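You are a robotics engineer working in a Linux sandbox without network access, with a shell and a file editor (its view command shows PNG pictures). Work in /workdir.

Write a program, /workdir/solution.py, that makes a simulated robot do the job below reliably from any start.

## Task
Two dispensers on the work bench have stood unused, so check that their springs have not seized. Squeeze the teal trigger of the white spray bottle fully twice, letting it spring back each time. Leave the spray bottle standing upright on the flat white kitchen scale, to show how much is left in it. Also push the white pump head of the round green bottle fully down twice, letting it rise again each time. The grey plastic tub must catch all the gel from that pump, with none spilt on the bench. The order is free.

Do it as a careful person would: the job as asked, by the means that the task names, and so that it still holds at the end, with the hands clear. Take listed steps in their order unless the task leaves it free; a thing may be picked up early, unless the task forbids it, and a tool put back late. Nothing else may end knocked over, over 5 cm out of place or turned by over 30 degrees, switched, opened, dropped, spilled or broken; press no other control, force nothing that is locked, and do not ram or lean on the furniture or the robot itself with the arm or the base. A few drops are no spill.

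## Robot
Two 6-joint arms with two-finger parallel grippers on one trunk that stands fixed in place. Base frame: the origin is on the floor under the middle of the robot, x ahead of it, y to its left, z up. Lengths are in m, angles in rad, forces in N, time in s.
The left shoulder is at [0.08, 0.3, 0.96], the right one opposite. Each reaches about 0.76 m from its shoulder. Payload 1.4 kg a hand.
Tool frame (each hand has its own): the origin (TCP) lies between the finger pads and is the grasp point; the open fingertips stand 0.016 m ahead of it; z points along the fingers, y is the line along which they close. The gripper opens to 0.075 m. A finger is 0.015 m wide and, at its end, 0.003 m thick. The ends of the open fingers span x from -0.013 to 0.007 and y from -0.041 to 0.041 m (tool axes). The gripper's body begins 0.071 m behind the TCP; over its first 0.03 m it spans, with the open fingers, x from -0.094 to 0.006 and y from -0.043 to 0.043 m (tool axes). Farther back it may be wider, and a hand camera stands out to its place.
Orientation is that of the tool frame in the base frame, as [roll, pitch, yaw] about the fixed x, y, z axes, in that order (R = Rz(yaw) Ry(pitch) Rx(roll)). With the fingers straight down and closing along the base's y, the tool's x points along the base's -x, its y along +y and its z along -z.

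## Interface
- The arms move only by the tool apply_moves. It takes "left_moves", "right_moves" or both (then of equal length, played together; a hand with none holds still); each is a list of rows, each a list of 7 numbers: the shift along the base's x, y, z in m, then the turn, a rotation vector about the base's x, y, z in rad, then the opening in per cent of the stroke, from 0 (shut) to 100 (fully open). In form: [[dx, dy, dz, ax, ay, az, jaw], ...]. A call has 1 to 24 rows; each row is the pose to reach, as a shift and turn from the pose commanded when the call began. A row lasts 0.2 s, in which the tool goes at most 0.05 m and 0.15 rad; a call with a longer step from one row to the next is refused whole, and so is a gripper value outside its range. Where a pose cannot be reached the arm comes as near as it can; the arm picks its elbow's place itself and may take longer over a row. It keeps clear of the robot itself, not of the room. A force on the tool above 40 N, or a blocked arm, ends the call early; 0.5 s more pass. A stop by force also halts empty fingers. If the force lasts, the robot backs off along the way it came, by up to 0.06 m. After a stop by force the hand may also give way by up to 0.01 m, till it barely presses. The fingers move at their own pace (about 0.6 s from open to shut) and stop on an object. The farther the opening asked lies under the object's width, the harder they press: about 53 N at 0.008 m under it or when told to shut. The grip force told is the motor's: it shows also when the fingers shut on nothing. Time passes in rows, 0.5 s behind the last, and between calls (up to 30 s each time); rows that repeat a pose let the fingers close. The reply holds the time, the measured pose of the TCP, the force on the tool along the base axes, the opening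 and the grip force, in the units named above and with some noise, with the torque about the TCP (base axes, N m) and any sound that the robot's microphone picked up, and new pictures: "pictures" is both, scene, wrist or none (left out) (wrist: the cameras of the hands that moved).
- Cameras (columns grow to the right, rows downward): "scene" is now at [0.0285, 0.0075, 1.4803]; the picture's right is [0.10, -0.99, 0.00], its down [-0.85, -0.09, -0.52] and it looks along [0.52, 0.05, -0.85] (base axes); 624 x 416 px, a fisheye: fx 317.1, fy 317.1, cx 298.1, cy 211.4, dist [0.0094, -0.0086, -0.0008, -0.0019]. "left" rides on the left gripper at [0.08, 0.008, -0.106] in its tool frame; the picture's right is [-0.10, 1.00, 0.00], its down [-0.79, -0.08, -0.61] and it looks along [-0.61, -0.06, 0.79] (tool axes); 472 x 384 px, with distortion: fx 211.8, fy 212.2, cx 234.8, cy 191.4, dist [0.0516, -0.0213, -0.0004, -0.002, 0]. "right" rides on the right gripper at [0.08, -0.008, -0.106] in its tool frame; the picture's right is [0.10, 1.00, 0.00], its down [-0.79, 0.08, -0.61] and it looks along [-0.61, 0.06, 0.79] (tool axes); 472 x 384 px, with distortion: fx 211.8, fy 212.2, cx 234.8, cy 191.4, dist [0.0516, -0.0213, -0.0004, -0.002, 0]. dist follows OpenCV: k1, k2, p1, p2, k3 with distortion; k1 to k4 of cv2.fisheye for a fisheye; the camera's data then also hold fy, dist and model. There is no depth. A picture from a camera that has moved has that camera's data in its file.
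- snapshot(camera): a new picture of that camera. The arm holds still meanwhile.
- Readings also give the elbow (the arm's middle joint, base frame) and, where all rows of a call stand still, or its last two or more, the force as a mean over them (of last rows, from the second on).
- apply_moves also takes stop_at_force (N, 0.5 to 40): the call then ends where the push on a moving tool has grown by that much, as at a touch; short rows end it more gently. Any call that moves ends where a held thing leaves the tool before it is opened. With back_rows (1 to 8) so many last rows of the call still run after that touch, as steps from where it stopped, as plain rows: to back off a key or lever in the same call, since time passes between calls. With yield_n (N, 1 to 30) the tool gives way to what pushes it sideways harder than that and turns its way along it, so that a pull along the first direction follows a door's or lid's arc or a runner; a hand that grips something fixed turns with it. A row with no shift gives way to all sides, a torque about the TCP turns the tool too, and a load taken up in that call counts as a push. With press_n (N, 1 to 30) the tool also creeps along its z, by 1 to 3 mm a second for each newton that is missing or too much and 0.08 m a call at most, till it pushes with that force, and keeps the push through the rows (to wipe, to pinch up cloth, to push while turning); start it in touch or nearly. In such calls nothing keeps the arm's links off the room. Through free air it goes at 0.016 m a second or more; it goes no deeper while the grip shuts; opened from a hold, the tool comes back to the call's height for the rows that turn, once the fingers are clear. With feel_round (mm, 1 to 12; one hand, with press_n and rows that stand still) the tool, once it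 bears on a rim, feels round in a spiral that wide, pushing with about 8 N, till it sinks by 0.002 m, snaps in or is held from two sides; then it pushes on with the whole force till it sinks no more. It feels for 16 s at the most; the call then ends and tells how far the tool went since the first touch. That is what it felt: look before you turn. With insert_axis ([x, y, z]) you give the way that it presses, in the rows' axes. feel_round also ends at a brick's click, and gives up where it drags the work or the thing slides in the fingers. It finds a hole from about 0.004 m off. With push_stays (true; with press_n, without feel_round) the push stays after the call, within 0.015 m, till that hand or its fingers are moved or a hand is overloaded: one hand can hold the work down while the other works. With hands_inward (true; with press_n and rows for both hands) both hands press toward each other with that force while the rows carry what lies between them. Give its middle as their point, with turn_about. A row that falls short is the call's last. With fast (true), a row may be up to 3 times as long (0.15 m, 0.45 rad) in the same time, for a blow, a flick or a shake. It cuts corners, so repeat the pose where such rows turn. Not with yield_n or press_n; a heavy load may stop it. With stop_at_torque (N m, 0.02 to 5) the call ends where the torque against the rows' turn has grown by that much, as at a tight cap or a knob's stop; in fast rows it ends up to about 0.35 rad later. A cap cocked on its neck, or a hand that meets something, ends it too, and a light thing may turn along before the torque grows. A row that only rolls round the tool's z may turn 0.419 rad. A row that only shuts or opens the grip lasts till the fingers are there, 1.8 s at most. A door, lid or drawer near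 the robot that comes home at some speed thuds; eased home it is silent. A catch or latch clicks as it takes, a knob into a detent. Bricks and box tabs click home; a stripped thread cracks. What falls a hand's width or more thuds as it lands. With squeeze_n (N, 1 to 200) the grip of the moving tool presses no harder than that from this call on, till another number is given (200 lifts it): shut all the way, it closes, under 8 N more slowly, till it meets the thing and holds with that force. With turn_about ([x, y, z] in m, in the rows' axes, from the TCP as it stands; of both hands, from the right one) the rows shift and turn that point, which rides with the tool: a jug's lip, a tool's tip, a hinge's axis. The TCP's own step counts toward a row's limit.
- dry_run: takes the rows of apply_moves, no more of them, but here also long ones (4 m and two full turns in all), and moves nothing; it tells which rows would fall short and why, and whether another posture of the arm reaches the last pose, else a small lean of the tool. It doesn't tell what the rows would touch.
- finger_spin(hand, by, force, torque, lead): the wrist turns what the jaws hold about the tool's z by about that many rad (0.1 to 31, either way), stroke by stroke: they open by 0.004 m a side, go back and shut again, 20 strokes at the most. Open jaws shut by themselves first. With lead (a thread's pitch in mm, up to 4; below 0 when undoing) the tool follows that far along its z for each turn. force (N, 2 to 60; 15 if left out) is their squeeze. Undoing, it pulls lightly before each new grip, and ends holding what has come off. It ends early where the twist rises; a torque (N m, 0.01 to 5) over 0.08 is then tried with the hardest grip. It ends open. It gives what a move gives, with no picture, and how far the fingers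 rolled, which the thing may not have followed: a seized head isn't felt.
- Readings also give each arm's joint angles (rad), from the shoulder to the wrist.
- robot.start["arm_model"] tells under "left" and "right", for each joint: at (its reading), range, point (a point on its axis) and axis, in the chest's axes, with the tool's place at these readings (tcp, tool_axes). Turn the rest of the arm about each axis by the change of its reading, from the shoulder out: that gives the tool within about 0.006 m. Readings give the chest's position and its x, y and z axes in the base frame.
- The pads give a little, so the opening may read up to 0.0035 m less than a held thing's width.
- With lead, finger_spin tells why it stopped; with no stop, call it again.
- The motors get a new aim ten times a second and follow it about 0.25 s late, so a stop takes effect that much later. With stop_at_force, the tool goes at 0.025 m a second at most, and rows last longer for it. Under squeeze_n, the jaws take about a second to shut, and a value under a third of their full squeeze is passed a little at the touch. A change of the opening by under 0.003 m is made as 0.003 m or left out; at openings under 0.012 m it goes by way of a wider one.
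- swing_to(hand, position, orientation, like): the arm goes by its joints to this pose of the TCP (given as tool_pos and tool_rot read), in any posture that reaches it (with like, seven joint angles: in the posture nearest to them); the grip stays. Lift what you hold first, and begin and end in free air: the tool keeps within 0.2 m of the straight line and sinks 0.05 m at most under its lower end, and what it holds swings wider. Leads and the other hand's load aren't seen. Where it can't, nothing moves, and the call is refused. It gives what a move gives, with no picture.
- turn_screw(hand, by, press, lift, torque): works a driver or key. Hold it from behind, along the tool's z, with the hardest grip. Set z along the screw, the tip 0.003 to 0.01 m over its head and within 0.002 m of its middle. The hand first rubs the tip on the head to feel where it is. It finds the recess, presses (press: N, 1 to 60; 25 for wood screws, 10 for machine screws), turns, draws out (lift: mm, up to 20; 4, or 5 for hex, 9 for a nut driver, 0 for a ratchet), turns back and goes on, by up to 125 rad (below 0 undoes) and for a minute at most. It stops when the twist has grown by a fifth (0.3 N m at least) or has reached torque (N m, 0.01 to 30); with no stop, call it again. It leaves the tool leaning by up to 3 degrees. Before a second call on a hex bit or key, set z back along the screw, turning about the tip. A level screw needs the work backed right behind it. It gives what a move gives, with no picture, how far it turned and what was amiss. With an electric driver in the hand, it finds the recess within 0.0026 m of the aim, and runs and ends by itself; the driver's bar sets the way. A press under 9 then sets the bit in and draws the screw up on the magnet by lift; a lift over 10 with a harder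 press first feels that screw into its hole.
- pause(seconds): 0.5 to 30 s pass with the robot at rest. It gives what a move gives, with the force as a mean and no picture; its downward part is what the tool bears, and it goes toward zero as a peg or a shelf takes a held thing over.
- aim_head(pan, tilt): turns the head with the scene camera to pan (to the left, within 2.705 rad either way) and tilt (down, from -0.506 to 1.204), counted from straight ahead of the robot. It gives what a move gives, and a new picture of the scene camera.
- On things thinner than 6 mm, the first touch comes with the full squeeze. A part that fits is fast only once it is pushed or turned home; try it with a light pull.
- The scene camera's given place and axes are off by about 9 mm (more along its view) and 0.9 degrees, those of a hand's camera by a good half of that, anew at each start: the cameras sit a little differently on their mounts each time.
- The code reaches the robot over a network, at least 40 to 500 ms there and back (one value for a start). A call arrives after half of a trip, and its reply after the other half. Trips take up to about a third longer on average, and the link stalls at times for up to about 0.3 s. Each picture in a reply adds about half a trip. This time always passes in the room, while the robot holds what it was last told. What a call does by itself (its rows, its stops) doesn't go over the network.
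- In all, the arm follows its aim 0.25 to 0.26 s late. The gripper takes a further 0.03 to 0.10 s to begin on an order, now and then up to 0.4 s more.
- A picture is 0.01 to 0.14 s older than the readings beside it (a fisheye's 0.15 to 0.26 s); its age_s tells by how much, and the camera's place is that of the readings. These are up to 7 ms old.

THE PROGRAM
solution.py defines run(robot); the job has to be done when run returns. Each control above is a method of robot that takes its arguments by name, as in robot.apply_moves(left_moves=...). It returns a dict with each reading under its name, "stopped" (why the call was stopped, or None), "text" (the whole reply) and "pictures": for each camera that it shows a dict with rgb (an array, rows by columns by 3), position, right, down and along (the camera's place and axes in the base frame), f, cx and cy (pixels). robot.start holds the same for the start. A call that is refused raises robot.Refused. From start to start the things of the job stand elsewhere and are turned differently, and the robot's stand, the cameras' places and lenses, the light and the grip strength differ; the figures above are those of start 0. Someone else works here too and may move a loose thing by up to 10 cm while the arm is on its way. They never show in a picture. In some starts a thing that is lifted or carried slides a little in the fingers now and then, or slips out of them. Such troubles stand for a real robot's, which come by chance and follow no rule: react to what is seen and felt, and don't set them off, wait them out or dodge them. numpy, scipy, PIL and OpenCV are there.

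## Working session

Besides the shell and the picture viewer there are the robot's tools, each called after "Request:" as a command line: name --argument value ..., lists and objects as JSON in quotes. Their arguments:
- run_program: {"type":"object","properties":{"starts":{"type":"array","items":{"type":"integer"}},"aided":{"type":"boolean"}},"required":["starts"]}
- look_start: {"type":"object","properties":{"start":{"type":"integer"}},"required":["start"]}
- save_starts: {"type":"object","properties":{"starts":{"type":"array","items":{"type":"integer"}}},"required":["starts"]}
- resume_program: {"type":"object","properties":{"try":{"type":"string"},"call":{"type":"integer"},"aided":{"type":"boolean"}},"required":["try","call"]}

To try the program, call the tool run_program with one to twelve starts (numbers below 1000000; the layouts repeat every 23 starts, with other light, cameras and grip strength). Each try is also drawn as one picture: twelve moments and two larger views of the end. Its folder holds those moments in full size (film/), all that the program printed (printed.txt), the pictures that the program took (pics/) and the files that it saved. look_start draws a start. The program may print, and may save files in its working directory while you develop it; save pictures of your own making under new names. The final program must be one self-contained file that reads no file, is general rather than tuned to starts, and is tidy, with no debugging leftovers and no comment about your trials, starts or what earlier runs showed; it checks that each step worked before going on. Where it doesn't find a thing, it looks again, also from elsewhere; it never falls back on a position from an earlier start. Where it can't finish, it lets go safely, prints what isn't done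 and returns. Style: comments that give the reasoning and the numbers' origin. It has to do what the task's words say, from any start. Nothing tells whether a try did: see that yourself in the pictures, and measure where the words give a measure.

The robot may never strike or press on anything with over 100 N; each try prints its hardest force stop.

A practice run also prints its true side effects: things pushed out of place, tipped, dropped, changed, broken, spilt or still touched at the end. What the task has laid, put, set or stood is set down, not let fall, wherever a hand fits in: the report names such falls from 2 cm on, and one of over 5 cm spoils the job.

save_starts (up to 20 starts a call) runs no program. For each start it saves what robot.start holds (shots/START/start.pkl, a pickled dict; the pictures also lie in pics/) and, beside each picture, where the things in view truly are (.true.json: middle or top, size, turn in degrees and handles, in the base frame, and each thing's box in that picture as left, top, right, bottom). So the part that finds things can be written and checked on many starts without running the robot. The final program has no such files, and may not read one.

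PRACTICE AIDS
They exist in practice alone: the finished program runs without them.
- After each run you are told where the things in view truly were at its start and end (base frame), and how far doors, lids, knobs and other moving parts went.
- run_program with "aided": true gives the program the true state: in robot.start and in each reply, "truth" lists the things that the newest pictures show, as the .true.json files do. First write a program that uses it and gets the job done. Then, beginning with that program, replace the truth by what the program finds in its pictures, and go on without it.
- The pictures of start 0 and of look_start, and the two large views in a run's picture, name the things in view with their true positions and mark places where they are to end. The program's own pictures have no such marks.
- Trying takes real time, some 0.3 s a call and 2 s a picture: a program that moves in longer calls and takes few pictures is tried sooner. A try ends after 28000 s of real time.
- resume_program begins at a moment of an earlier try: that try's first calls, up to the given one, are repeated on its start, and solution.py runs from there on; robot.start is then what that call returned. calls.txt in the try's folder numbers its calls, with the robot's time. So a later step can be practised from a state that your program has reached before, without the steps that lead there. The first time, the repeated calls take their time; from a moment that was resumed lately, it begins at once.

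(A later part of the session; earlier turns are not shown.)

Request:
run_program --starts '[472,473,474,475,476,477,478,479,480,481,482]'

```text
start 472: the program ran to its end; ended at 177 s after 135 calls; force stops 0; side effects: none; picture: runs/049_start472/film.png
truly, at the start (base frame, m): spray bottle trigger middle [0.447, 0.091, 1.085], turned to -0.0 degrees (shut 0.0, open 20.0); spray bottle middle [0.474, 0.067, 0.995], turned -42.0 degrees; kitchen scale pan top [0.548, 0.26, 0.878], turned -90.0 degrees; stain gel pump middle [0.592, -0.15, 1.038], slid to -0.0 (shut 0.0, open 0.013); kitchen scale middle [0.53, 0.26, 0.869], turned -90.0 degrees; drip tub middle [0.57, -0.2, 0.91], turned 90.0 degrees; stain gel pump bottle middle [0.57, -0.15, 0.934], turned 90.0 degrees; sponge middle [0.7, 0.32, 0.876]; face cloth middle [0.53, 0.679, 0.863], its own corners [[0.621, 0.572, 0.863], [0.638, 0.768, 0.863], [0.442, 0.783, 0.863], [0.422, 0.59, 0.864]], 100% lying open; docket pad middle [0.72, -0.42, 0.864], turned -90.0 degrees; enamel bowl middle [0.82, 0.23, 0.888], turned 90.0 degrees; dosing cup middle [0.82, 0.4, 0.898], turned -90.0 degrees
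truly, at the end (base frame, m): spray bottle trigger middle [0.519, 0.294, 1.103], turned to -0.0 degrees (shut 0.0, open 20.0); spray bottle middle [0.544, 0.267, 1.013], turned -49.0 degrees; kitchen scale pan top [0.548, 0.26, 0.878], turned -90.0 degrees; stain gel pump middle [0.592, -0.15, 1.038], slid to -0.0 (shut 0.0, open 0.013); kitchen scale middle [0.53, 0.26, 0.869], turned -90.0 degrees; stain gel pump bottle middle [0.57, -0.15, 0.934], turned 90.0 degrees; drip tub middle [0.57, -0.2, 0.91], turned 90.0 degrees; sponge middle [0.7, 0.32, 0.876]; docket pad middle [0.72, -0.42, 0.864], turned -90.0 degrees
truly, parts that move: spray bottle trigger turns from 0 (shut) to 20 (open) degrees: -0 at the start, -0 to 20 on the way, -0 at the end; stain gel pump slides from 0 (shut) to 13 (open) mm: -0 at the start, -0 to 13 on the way, -0 at the end; kitchen scale tare button slides from 0 (shut) to 2 (open) mm: -0 at the start, -0 to -0 on the way, -0 at the end; bobble remover switch turns from 0 (shut) to 50 (open) degrees: -0 at the start, -0 to -0 on the way, -0 at the end
done

start 473: the program ran to its end; ended at 191 s after 123 calls; force stops 0; side effects: none; picture: runs/049_start473/film.png
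truly, at the start (base frame, m): spray bottle trigger middle [0.446, 0.012, 1.085], turned to -0.0 degrees (shut 0.0, open 20.0); spray bottle middle [0.448, 0.049, 0.995], turned 88.0 degrees; kitchen scale pan top [0.498, 0.26, 0.878], turned -90.0 degrees; stain gel pump middle [0.542, -0.15, 1.038], slid to -0.0 (shut 0.0, open 0.013); drip tub middle [0.52, -0.2, 0.91], turned 90.0 degrees; kitchen scale middle [0.48, 0.26, 0.869], turned -90.0 degrees; stain gel pump bottle middle [0.52, -0.15, 0.934], turned 90.0 degrees; sponge middle [0.65, 0.32, 0.876]; rubber stamp middle [0.67, -0.56, 0.899], turned -90.0 degrees; soap end middle [0.68, 0.13, 0.867], turned 60.0 degrees; face cloth middle [0.48, 0.679, 0.863], its own corners [[0.571, 0.572, 0.863], [0.588, 0.768, 0.863], [0.392, 0.783, 0.863], [0.372, 0.59, 0.864]], 100% lying open; button blank dish middle [0.81, -0.44, 0.867], turned -90.0 degrees; knitted wool mat middle [0.828, -0.228, 0.863], its own corners [[0.919, -0.325, 0.863], [0.911, -0.128, 0.863], [0.742, -0.133, 0.863], [0.75, -0.33, 0.863]], 100% lying open
truly, at the end (base frame, m): spray bottle trigger middle [0.509, 0.225, 1.103], turned to -0.0 degrees (shut 0.0, open 20.0); spray bottle middle [0.493, 0.258, 1.013], turned 116.0 degrees; kitchen scale pan top [0.498, 0.26, 0.878], turned -90.0 degrees; stain gel pump middle [0.542, -0.15, 1.038], slid to -0.0 (shut 0.0, open 0.013); kitchen scale middle [0.48, 0.26, 0.869], turned -90.0 degrees; stain gel pump bottle middle [0.52, -0.15, 0.934], turned 90.0 degrees; drip tub middle [0.52, -0.2, 0.91], turned 90.0 degrees; sponge middle [0.65, 0.32, 0.876]; docket pad middle [0.67, -0.42, 0.864], turned -90.0 degrees
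truly, parts that move: spray bottle trigger turns from 0 (shut) to 20 (open) degrees: -0 at the start, -0 to 20 on the way, -0 at the end; stain gel pump slides from 0 (shut) to 13 (open) mm: -0 at the start, -0 to 13 on the way, -0 at the end; kitchen scale tare button slides from 0 (shut) to 2 (open) mm: -0 at the start, -0 to -0 on the way, -0 at the end; bobble remover switch turns from 0 (shut) to 50 (open) degrees: -0 at the start, -0 to -0 on the way, -0 at the end
done

start 474: the program ran to its end; ended at 154 s after 114 calls; force stops 0; side effects: none; picture: runs/049_start474/film.png
truly, at the start (base frame, m): spray bottle trigger middle [0.505, 0.064, 1.085], turned to -0.0 degrees (shut 0.0, open 20.0); spray bottle middle [0.498, 0.1, 0.995], turned 101.0 degrees; kitchen scale pan top [0.498, 0.26, 0.878], turned -90.0 degrees; stain gel pump middle [0.542, -0.15, 1.038], slid to -0.0 (shut 0.0, open 0.013); drip tub middle [0.52, -0.2, 0.91], turned 90.0 degrees; kitchen scale middle [0.48, 0.26, 0.869], turned -90.0 degrees; stain gel pump bottle middle [0.52, -0.15, 0.934], turned 90.0 degrees; sponge middle [0.65, 0.32, 0.876]; rubber stamp middle [0.67, -0.56, 0.899], turned -90.0 degrees; face cloth middle [0.48, 0.679, 0.863], its own corners [[0.571, 0.572, 0.863], [0.588, 0.768, 0.863], [0.392, 0.783, 0.863], [0.372, 0.59, 0.864]], 100% lying open; button blank middle [0.795, -0.436, 0.868], turned 90.0 degrees; button blank middle [0.79, -0.47, 0.868], turned 90.0 degrees; knitted wool mat middle [0.828, -0.228, 0.863], its own corners [[0.919, -0.325, 0.863], [0.911, -0.128, 0.863], [0.742, -0.133, 0.863], [0.75, -0.33, 0.863]], 100% lying open; button blank dish middle [0.81, -0.44, 0.867], turned -90.0 degrees
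truly, at the end (base frame, m): spray bottle trigger middle [0.518, 0.225, 1.103], turned to -0.0 degrees (shut 0.0, open 20.0); spray bottle middle [0.501, 0.258, 1.013], turned 118.0 degrees; kitchen scale pan top [0.498, 0.26, 0.878], turned -90.0 degrees; stain gel pump middle [0.542, -0.15, 1.038], slid to -0.0 (shut 0.0, open 0.013); kitchen scale middle [0.48, 0.26, 0.869], turned -90.0 degrees; stain gel pump bottle middle [0.52, -0.15, 0.934], turned 90.0 degrees; drip tub middle [0.52, -0.2, 0.91], turned 90.0 degrees; sponge middle [0.65, 0.32, 0.876]; docket pad middle [0.67, -0.42, 0.864], turned -90.0 degrees
truly, parts that move: spray bottle trigger turns from 0 (shut) to 20 (open) degrees: -0 at the start, -0 to 20 on the way, -0 at the end; stain gel pump slides from 0 (shut) to 13 (open) mm: -0 at the start, -0 to 13 on the way, -0 at the end; kitchen scale tare button slides from 0 (shut) to 2 (open) mm: -0 at the start, -0 to -0 on the way, -0 at the end; bobble remover switch turns from 0 (shut) to 50 (open) degrees: -0 at the start, -0 to -0 on the way, -0 at the end
done

start 475: the program ran to its end; ended at 203 s after 119 calls; force stops 0; side effects: none; picture: runs/049_start475/film.png
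truly, at the start (base frame, m): spray bottle trigger middle [0.407, 0.157, 1.085], turned to -0.0 degrees (shut 0.0, open 20.0); spray bottle middle [0.444, 0.156, 0.995], turned -2.0 degrees; stain gel pump middle [0.592, -0.1, 1.038], slid to -0.0 (shut 0.0, open 0.013); kitchen scale tare button middle [0.444, 0.255, 0.879], slid to -0.0 (shut 0.0, open 0.002); kitchen scale middle [0.53, 0.31, 0.869], turned -90.0 degrees; drip tub middle [0.57, -0.15, 0.91], turned 90.0 degrees; sponge middle [0.7, 0.37, 0.876]; stain gel pump bottle middle [0.57, -0.1, 0.934], turned 90.0 degrees; soap end middle [0.73, 0.18, 0.867], turned 60.0 degrees; soap end middle [0.76, 0.11, 0.863], turned 110.0 degrees; docket pad middle [0.72, -0.37, 0.864], turned -90.0 degrees; enamel bowl middle [0.82, 0.28, 0.888], turned 90.0 degrees; dosing cup middle [0.82, 0.45, 0.898], turned -90.0 degrees
truly, at the end (base frame, m): spray bottle trigger middle [0.52, 0.336, 1.103], turned to -0.0 degrees (shut 0.0, open 20.0); spray bottle middle [0.546, 0.311, 1.013], turned -44.0 degrees; kitchen scale pan top [0.548, 0.31, 0.878], turned -90.0 degrees; stain gel pump middle [0.592, -0.1, 1.038], slid to -0.0 (shut 0.0, open 0.013); kitchen scale middle [0.53, 0.31, 0.869], turned -90.0 degrees; drip tub middle [0.57, -0.15, 0.91], turned 90.0 degrees; stain gel pump bottle middle [0.57, -0.1, 0.934], turned 90.0 degrees; sponge middle [0.7, 0.37, 0.876]
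truly, parts that move: spray bottle trigger turns from 0 (shut) to 20 (open) degrees: -0 at the start, -0 to 20 on the way, -0 at the end; stain gel pump slides from 0 (shut) to 13 (open) mm: -0 at the start, -0 to 13 on the way, -0 at the end; kitchen scale tare button slides from 0 (shut) to 2 (open) mm: -0 at the start, -0 to -0 on the way, -0 at the end; bobble remover switch turns from 0 (shut) to 50 (open) degrees: -0 at the start, -0 to -0 on the way, -0 at the end
done

start 476: the program ran to its end; ended at 157 s after 106 calls; force stops 0; side effects: none; picture: runs/049_start476/film.png
truly, at the start (base frame, m): spray bottle trigger middle [0.518, 0.175, 1.085], turned to -0.0 degrees (shut 0.0, open 20.0); spray bottle middle [0.534, 0.142, 0.995], turned -64.0 degrees; kitchen scale pan top [0.498, 0.31, 0.878], turned -90.0 degrees; stain gel pump middle [0.542, -0.1, 1.038], slid to -0.0 (shut 0.0, open 0.013); kitchen scale tare button middle [0.394, 0.255, 0.879], slid to -0.0 (shut 0.0, open 0.002); drip tub middle [0.52, -0.15, 0.91], turned 90.0 degrees; kitchen scale middle [0.48, 0.31, 0.869], turned -90.0 degrees; stain gel pump bottle middle [0.52, -0.1, 0.934], turned 90.0 degrees; sponge middle [0.65, 0.37, 0.876]; rubber stamp middle [0.67, -0.51, 0.899], turned -90.0 degrees; knitted wool mat middle [0.828, -0.178, 0.863], its own corners [[0.919, -0.275, 0.863], [0.911, -0.078, 0.863], [0.742, -0.083, 0.863], [0.75, -0.28, 0.863]], 100% lying open; soap end middle [0.71, 0.11, 0.863], turned 110.0 degrees; bobble remover middle [0.79, -0.02, 0.914], turned -90.0 degrees
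truly, at the end (base frame, m): spray bottle trigger middle [0.473, 0.342, 1.103], turned to -0.0 degrees (shut 0.0, open 20.0); spray bottle middle [0.498, 0.315, 1.013], turned -48.0 degrees; kitchen scale pan top [0.498, 0.31, 0.878], turned -90.0 degrees; stain gel pump middle [0.542, -0.1, 1.038], slid to -0.0 (shut 0.0, open 0.013); kitchen scale middle [0.48, 0.31, 0.869], turned -90.0 degrees; drip tub middle [0.52, -0.15, 0.91], turned 90.0 degrees; stain gel pump bottle middle [0.52, -0.1, 0.934], turned 90.0 degrees; sponge middle [0.65, 0.37, 0.876]; docket pad middle [0.67, -0.37, 0.864], turned -90.0 degrees; rubber stamp middle [0.67, -0.51, 0.899], turned -90.0 degrees; soap end middle [0.68, 0.18, 0.867], turned 60.0 degrees
truly, parts that move: spray bottle trigger turns from 0 (shut) to 20 (open) degrees: -0 at the start, -0 to 20 on the way, -0 at the end; stain gel pump slides from 0 (shut) to 13 (open) mm: -0 at the start, -0 to 13 on the way, -0 at the end; kitchen scale tare button slides from 0 (shut) to 2 (open) mm: -0 at the start, -0 to -0 on the way, -0 at the end; bobble remover switch turns from 0 (shut) to 50 (open) degrees: -0 at the start, -0 to -0 on the way, -0 at the end
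done

start 477: the program ran to its end; ended at 198 s after 135 calls; force stops 0; side effects: none; picture: runs/049_start477/film.png
truly, at the start (base frame, m): spray bottle trigger middle [0.385, 0.101, 1.085], turned to -0.0 degrees (shut 0.0, open 20.0); spray bottle middle [0.418, 0.118, 0.995], turned 28.0 degrees; kitchen scale pan top [0.498, 0.31, 0.878], turned -90.0 degrees; stain gel pump middle [0.542, -0.1, 1.038], slid to -0.0 (shut 0.0, open 0.013); kitchen scale tare button middle [0.394, 0.255, 0.879], slid to -0.0 (shut 0.0, open 0.002); drip tub middle [0.52, -0.15, 0.91], turned 90.0 degrees; kitchen scale middle [0.48, 0.31, 0.869], turned -90.0 degrees; stain gel pump bottle middle [0.52, -0.1, 0.934], turned 90.0 degrees; sponge middle [0.65, 0.37, 0.876]; rubber stamp middle [0.67, -0.51, 0.899], turned -90.0 degrees; button blank middle [0.795, -0.386, 0.868], turned 90.0 degrees; knitted wool mat middle [0.828, -0.178, 0.863], its own corners [[0.919, -0.275, 0.863], [0.911, -0.078, 0.863], [0.742, -0.083, 0.863], [0.75, -0.28, 0.863]], 100% lying open; button blank middle [0.79, -0.42, 0.868], turned 90.0 degrees; soap end middle [0.71, 0.11, 0.863], turned 110.0 degrees; bobble remover middle [0.79, -0.02, 0.914], turned -90.0 degrees; button blank dish middle [0.81, -0.39, 0.867], turned -90.0 degrees
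truly, at the end (base frame, m): spray bottle trigger middle [0.479, 0.289, 1.103], turned to -0.0 degrees (shut 0.0, open 20.0); spray bottle middle [0.504, 0.317, 1.013], turned 48.0 degrees; stain gel pump middle [0.542, -0.1, 1.038], slid to -0.0 (shut 0.0, open 0.013); kitchen scale middle [0.48, 0.31, 0.869], turned -90.0 degrees; drip tub middle [0.52, -0.15, 0.91], turned 90.0 degrees; stain gel pump bottle middle [0.52, -0.1, 0.934], turned 90.0 degrees; sponge middle [0.65, 0.37, 0.876]; docket pad middle [0.67, -0.37, 0.864], turned -90.0 degrees; rubber stamp middle [0.67, -0.51, 0.899], turned -90.0 degrees; soap end middle [0.68, 0.18, 0.867], turned 60.0 degrees
truly, parts that move: spray bottle trigger turns from 0 (shut) to 20 (open) degrees: -0 at the start, -0 to 20 on the way, -0 at the end; stain gel pump slides from 0 (shut) to 13 (open) mm: -0 at the start, -0 to 13 on the way, -0 at the end; kitchen scale tare button slides from 0 (shut) to 2 (open) mm: -0 at the start, -0 to -0 on the way, -0 at the end; bobble remover switch turns from 0 (shut) to 50 (open) degrees: -0 at the start, -0 to -0 on the way, -0 at the end
done

start 478: the program ran to its end; ended at 224 s after 131 calls; force stops 0; side effects: none; picture: runs/049_start478/film.png
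truly, at the start (base frame, m): spray bottle trigger middle [0.457, -0.003, 1.085], turned to -0.0 degrees (shut 0.0, open 20.0); spray bottle middle [0.494, 0.0, 0.995], turned 5.0 degrees; kitchen scale pan top [0.548, 0.21, 0.878], turned -90.0 degrees; stain gel pump middle [0.592, -0.2, 1.038], slid to -0.0 (shut 0.0, open 0.013); kitchen scale tare button middle [0.444, 0.155, 0.879], slid to -0.0 (shut 0.0, open 0.002); kitchen scale middle [0.53, 0.21, 0.869], turned -90.0 degrees; drip tub middle [0.57, -0.25, 0.91], turned 90.0 degrees; stain gel pump bottle middle [0.57, -0.2, 0.934], turned 90.0 degrees; sponge middle [0.7, 0.27, 0.876]; face cloth middle [0.53, 0.629, 0.863], its own corners [[0.621, 0.522, 0.863], [0.638, 0.718, 0.863], [0.442, 0.733, 0.863], [0.422, 0.54, 0.864]], 100% lying open; soap end middle [0.73, 0.08, 0.867], turned 60.0 degrees; dosing cup middle [0.82, 0.35, 0.898], turned -90.0 degrees; enamel bowl middle [0.82, 0.18, 0.888], turned 90.0 degrees; stirring paddle middle [0.72, 0.6, 0.865], turned 110.0 degrees; docket pad middle [0.72, -0.47, 0.864], turned -90.0 degrees
truly, at the end (base frame, m): spray bottle trigger middle [0.511, 0.191, 1.103], turned to -0.0 degrees (shut 0.0, open 20.0); spray bottle middle [0.543, 0.208, 1.013], turned 29.0 degrees; stain gel pump middle [0.592, -0.2, 1.038], slid to -0.0 (shut 0.0, open 0.013); stain gel pump bottle middle [0.57, -0.2, 0.934], turned 90.0 degrees; kitchen scale middle [0.53, 0.21, 0.869], turned -90.0 degrees; drip tub middle [0.57, -0.25, 0.91], turned 90.0 degrees; sponge middle [0.7, 0.27, 0.876]; face cloth middle [0.53, 0.629, 0.863], its own corners [[0.621, 0.522, 0.863], [0.638, 0.718, 0.863], [0.442, 0.733, 0.863], [0.422, 0.54, 0.864]], 100% lying open
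truly, parts that move: spray bottle trigger turns from 0 (shut) to 20 (open) degrees: -0 at the start, -0 to 20 on the way, -0 at the end; stain gel pump slides from 0 (shut) to 13 (open) mm: -0 at the start, -0 to 13 on the way, -0 at the end; kitchen scale tare button slides from 0 (shut) to 2 (open) mm: -0 at the start, -0 to -0 on the way, -0 at the end; bobble remover switch turns from 0 (shut) to 50 (open) degrees: -0 at the start, -0 to -0 on the way, -0 at the end
done

start 479: the program ran to its end; ended at 142 s after 111 calls; force stops 0; side effects: none; picture: runs/049_start479/film.png
truly, at the start (base frame, m): spray bottle trigger middle [0.635, 0.103, 1.085], turned to -0.0 degrees (shut 0.0, open 20.0); spray bottle middle [0.612, 0.131, 0.995], turned 129.0 degrees; stain gel pump middle [0.592, -0.1, 1.038], slid to -0.0 (shut 0.0, open 0.013); kitchen scale tare button middle [0.444, 0.255, 0.879], slid to -0.0 (shut 0.0, open 0.002); kitchen scale middle [0.53, 0.31, 0.869], turned -90.0 degrees; drip tub middle [0.57, -0.15, 0.91], turned 90.0 degrees; sponge middle [0.7, 0.37, 0.876]; stain gel pump bottle middle [0.57, -0.1, 0.934], turned 90.0 degrees; docket pad middle [0.72, -0.37, 0.864], turned -90.0 degrees; enamel bowl middle [0.82, 0.28, 0.888], turned 90.0 degrees; dosing cup middle [0.82, 0.45, 0.898], turned -90.0 degrees
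truly, at the end (base frame, m): spray bottle trigger middle [0.565, 0.282, 1.103], turned to -0.0 degrees (shut 0.0, open 20.0); spray bottle middle [0.543, 0.311, 1.013], turned 127.0 degrees; kitchen scale pan top [0.548, 0.31, 0.878], turned -90.0 degrees; stain gel pump middle [0.592, -0.1, 1.038], slid to -0.0 (shut 0.0, open 0.013); kitchen scale middle [0.53, 0.31, 0.869], turned -90.0 degrees; drip tub middle [0.57, -0.15, 0.91], turned 90.0 degrees; stain gel pump bottle middle [0.57, -0.1, 0.934], turned 90.0 degrees; sponge middle [0.7, 0.37, 0.876]
truly, parts that move: spray bottle trigger turns from 0 (shut) to 20 (open) degrees: -0 at the start, -0 to 20 on the way, -0 at the end; stain gel pump slides from 0 (shut) to 13 (open) mm: -0 at the start, -0 to 13 on the way, -0 at the end; kitchen scale tare button slides from 0 (shut) to 2 (open) mm: -0 at the start, -0 to -0 on the way, -0 at the end; bobble remover switch turns from 0 (shut) to 50 (open) degrees: -0 at the start, -0 to -0 on the way, -0 at the end
done

start 480: the program ran to its end; ended at 201 s after 137 calls; force stops 0; side effects: none; picture: runs/049_start480/film.png
truly, at the start (base frame, m): spray bottle trigger middle [0.476, 0.036, 1.085], turned to -0.0 degrees (shut 0.0, open 20.0); spray bottle middle [0.469, 0.072, 0.995], turned 102.0 degrees; kitchen scale pan top [0.548, 0.26, 0.878], turned -90.0 degrees; stain gel pump middle [0.592, -0.15, 1.038], slid to -0.0 (shut 0.0, open 0.013); kitchen scale middle [0.53, 0.26, 0.869], turned -90.0 degrees; drip tub middle [0.57, -0.2, 0.91], turned 90.0 degrees; sponge middle [0.7, 0.32, 0.876]; stain gel pump bottle middle [0.57, -0.15, 0.934], turned 90.0 degrees; face cloth middle [0.53, 0.679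, 0.863], its own corners [[0.621, 0.572, 0.863], [0.638, 0.768, 0.863], [0.442, 0.783, 0.863], [0.422, 0.59, 0.864]], 100% lying open; enamel bowl middle [0.82, 0.23, 0.888], turned 90.0 degrees; docket pad middle [0.72, -0.42, 0.864], turned -90.0 degrees; soap end middle [0.76, 0.06, 0.863], turned 110.0 degrees; dosing cup middle [0.82, 0.4, 0.898], turned -90.0 degrees
truly, at the end (base frame, m): spray bottle trigger middle [0.567, 0.226, 1.103], turned to -0.0 degrees (shut 0.0, open 20.0); spray bottle middle [0.547, 0.256, 1.013], turned 123.0 degrees; kitchen scale pan top [0.548, 0.26, 0.878], turned -90.0 degrees; stain gel pump middle [0.592, -0.15, 1.038], slid to -0.0 (shut 0.0, open 0.013); kitchen scale middle [0.53, 0.26, 0.869], turned -90.0 degrees; stain gel pump bottle middle [0.57, -0.15, 0.934], turned 90.0 degrees; drip tub middle [0.57, -0.2, 0.91], turned 90.0 degrees; sponge middle [0.7, 0.32, 0.876]
truly, parts that move: spray bottle trigger turns from 0 (shut) to 20 (open) degrees: -0 at the start, -0 to 20 on the way, -0 at the end; stain gel pump slides from 0 (shut) to 13 (open) mm: -0 at the start, -0 to 13 on the way, -0 at the end; kitchen scale tare button slides from 0 (shut) to 2 (open) mm: -0 at the start, -0 to -0 on the way, -0 at the end; bobble remover switch turns from 0 (shut) to 50 (open) degrees: -0 at the start, -0 to -0 on the way, -0 at the end
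setback: the right arm was stopped: stopped in row 3 (right hand): the arm was blocked (hand on something outside); the commanded pose is now the measured one
done

start 481: the program ran to its end; ended at 167 s after 121 calls; force stops 0; side effects: none; picture: runs/049_start481/film.png
truly, at the start (base frame, m): spray bottle middle [0.551, 0.112, 0.995], turned 176.0 degrees; kitchen scale pan top [0.548, 0.26, 0.878], turned -90.0 degrees; stain gel pump middle [0.592, -0.15, 1.038], slid to -0.0 (shut 0.0, open 0.013); kitchen scale middle [0.53, 0.26, 0.869], turned -90.0 degrees; drip tub middle [0.57, -0.2, 0.91], turned 90.0 degrees; sponge middle [0.7, 0.32, 0.876]; stain gel pump bottle middle [0.57, -0.15, 0.934], turned 90.0 degrees; face cloth middle [0.53, 0.679, 0.863], its own corners [[0.621, 0.572, 0.863], [0.638, 0.768, 0.863], [0.442, 0.783, 0.863], [0.422, 0.59, 0.864]], 100% lying open; enamel bowl middle [0.82, 0.23, 0.888], turned 90.0 degrees; docket pad middle [0.72, -0.42, 0.864], turned -90.0 degrees; dosing cup middle [0.82, 0.4, 0.898], turned -90.0 degrees; soap end middle [0.76, 0.06, 0.863], turned 110.0 degrees
truly, at the end (base frame, m): spray bottle trigger middle [0.569, 0.226, 1.103], turned to -0.0 degrees (shut 0.0, open 20.0); spray bottle middle [0.55, 0.257, 1.013], turned 122.0 degrees; kitchen scale pan top [0.548, 0.26, 0.878], turned -90.0 degrees; stain gel pump middle [0.592, -0.15, 1.038], slid to -0.0 (shut 0.0, open 0.013); kitchen scale middle [0.53, 0.26, 0.869], turned -90.0 degrees; stain gel pump bottle middle [0.57, -0.15, 0.934], turned 90.0 degrees; drip tub middle [0.57, -0.2, 0.91], turned 90.0 degrees; sponge middle [0.7, 0.32, 0.876]
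truly, parts that move: stain gel pump slides from 0 (shut) to 13 (open) mm: -0 at the start, -0 to 13 on the way, -0 at the end; spray bottle trigger turns from 0 (shut) to 20 (open) degrees: -0 at the start, -0 to 20 on the way, -0 at the end; kitchen scale tare button slides from 0 (shut) to 2 (open) mm: -0 at the start, -0 to -0 on the way, -0 at the end; bobble remover switch turns from 0 (shut) to 50 (open) degrees: -0 at the start, -0 to -0 on the way, -0 at the end
setback: the right arm was stopped: stopped in row 3 (right hand): the arm was blocked (hand on something outside); the commanded pose is now the measured one
setback: the right arm was stopped: stopped in row 3 (right hand): the arm was blocked (hand on something outside); the commanded pose is now the measured one
done

start 482: the program ran to its end; ended at 176 s after 126 calls; force stops 0; side effects: none; picture: runs/049_start482/film.png
truly, at the start (base frame, m): spray bottle trigger middle [0.519, -0.019, 1.085], turned to -0.0 degrees (shut 0.0, open 20.0); spray bottle middle [0.49, 0.003, 0.995], turned 142.0 degrees; kitchen scale pan top [0.548, 0.21, 0.878], turned -90.0 degrees; stain gel pump middle [0.592, -0.2, 1.038], slid to -0.0 (shut 0.0, open 0.013); kitchen scale tare button middle [0.444, 0.155, 0.879], slid to -0.0 (shut 0.0, open 0.002); kitchen scale middle [0.53, 0.21, 0.869], turned -90.0 degrees; drip tub middle [0.57, -0.25, 0.91], turned 90.0 degrees; stain gel pump bottle middle [0.57, -0.2, 0.934], turned 90.0 degrees; sponge middle [0.7, 0.27, 0.876]; face cloth middle [0.53, 0.629, 0.863], its own corners [[0.621, 0.522, 0.863], [0.638, 0.718, 0.863], [0.442, 0.733, 0.863], [0.422, 0.54, 0.864]], 100% lying open; soap end middle [0.73, 0.08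, 0.867], turned 60.0 degrees; dosing cup middle [0.82, 0.35, 0.898], turned -90.0 degrees; enamel bowl middle [0.82, 0.18, 0.888], turned 90.0 degrees; stirring paddle middle [0.72, 0.6, 0.865], turned 110.0 degrees; docket pad middle [0.72, -0.47, 0.864], turned -90.0 degrees
truly, at the end (base frame, m): spray bottle trigger middle [0.564, 0.179, 1.103], turned to -0.0 degrees (shut 0.0, open 20.0); spray bottle middle [0.544, 0.21, 1.013], turned 121.0 degrees; kitchen scale pan top [0.548, 0.21, 0.878], turned -90.0 degrees; stain gel pump middle [0.592, -0.2, 1.038], slid to -0.0 (shut 0.0, open 0.013); stain gel pump bottle middle [0.57, -0.2, 0.934], turned 90.0 degrees; kitchen scale middle [0.53, 0.21, 0.869], turned -90.0 degrees; drip tub middle [0.57, -0.25, 0.91], turned 90.0 degrees; sponge middle [0.7, 0.27, 0.876]; face cloth middle [0.53, 0.629, 0.863], its own corners [[0.621, 0.522, 0.863], [0.638, 0.718, 0.863], [0.442, 0.733, 0.863], [0.422, 0.54, 0.864]], 100% lying open
truly, parts that move: spray bottle trigger turns from 0 (shut) to 20 (open) degrees: -0 at the start, -0 to 20 on the way, -0 at the end; stain gel pump slides from 0 (shut) to 13 (open) mm: -0 at the start, -0 to 13 on the way, -0 at the end; kitchen scale tare button slides from 0 (shut) to 2 (open) mm: -0 at the start, -0 to -0 on the way, -0 at the end; bobble remover switch turns from 0 (shut) to 50 (open) degrees: -0 at the start, -0 to -0 on the way, -0 at the end
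done
```

```bash
cd /workdir && ls && ls runs | tail -15 && cmp solution.py tmp/solution_final3.py && echo same && wc -l solution.py src/*.py
```

```text
__pycache__
build.sh
dev
m.png
m2.png
pics
runs
shots
solution.py
src
start0
sum.py
tmp
tr.sh
tr2.sh
048_start57
048_start69
048_start85
048_start96
049_start472
049_start473
049_start474
049_start475
049_start476
049_start477
049_start478
049_start479
049_start480
049_start481
049_start482
same
  1058 solution.py
    52 src/0_head.py
   116 src/1_models.py
   216 src/2_vision.py
   192 src/3_arm.py
   482 src/4_job.py
  2116 total
```

```bash
cd /workdir && for s in 480 481; do echo == $s; cat runs/049_start$s/printed.txt; ls runs/049_start$s; grep -n -i -B6 -A6 "block" runs/049_start$s/calls.txt | cut -c1-260 | head -80; done
```

```text
== 480
setback: the right arm was stopped: stopped in row 3 (right hand): the arm was blocked (hand on something outside); the commanded pose is now the measured one
done
calls.txt
film
film.png
pics
printed.txt
solution.py
== 481
setback: the right arm was stopped: stopped in row 3 (right hand): the arm was blocked (hand on something outside); the commanded pose is now the measured one
setback: the right arm was stopped: stopped in row 3 (right hand): the arm was blocked (hand on something outside); the commanded pose is now the measured one
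done
calls.txt
film
film.png
pics
printed.txt
solution.py
```

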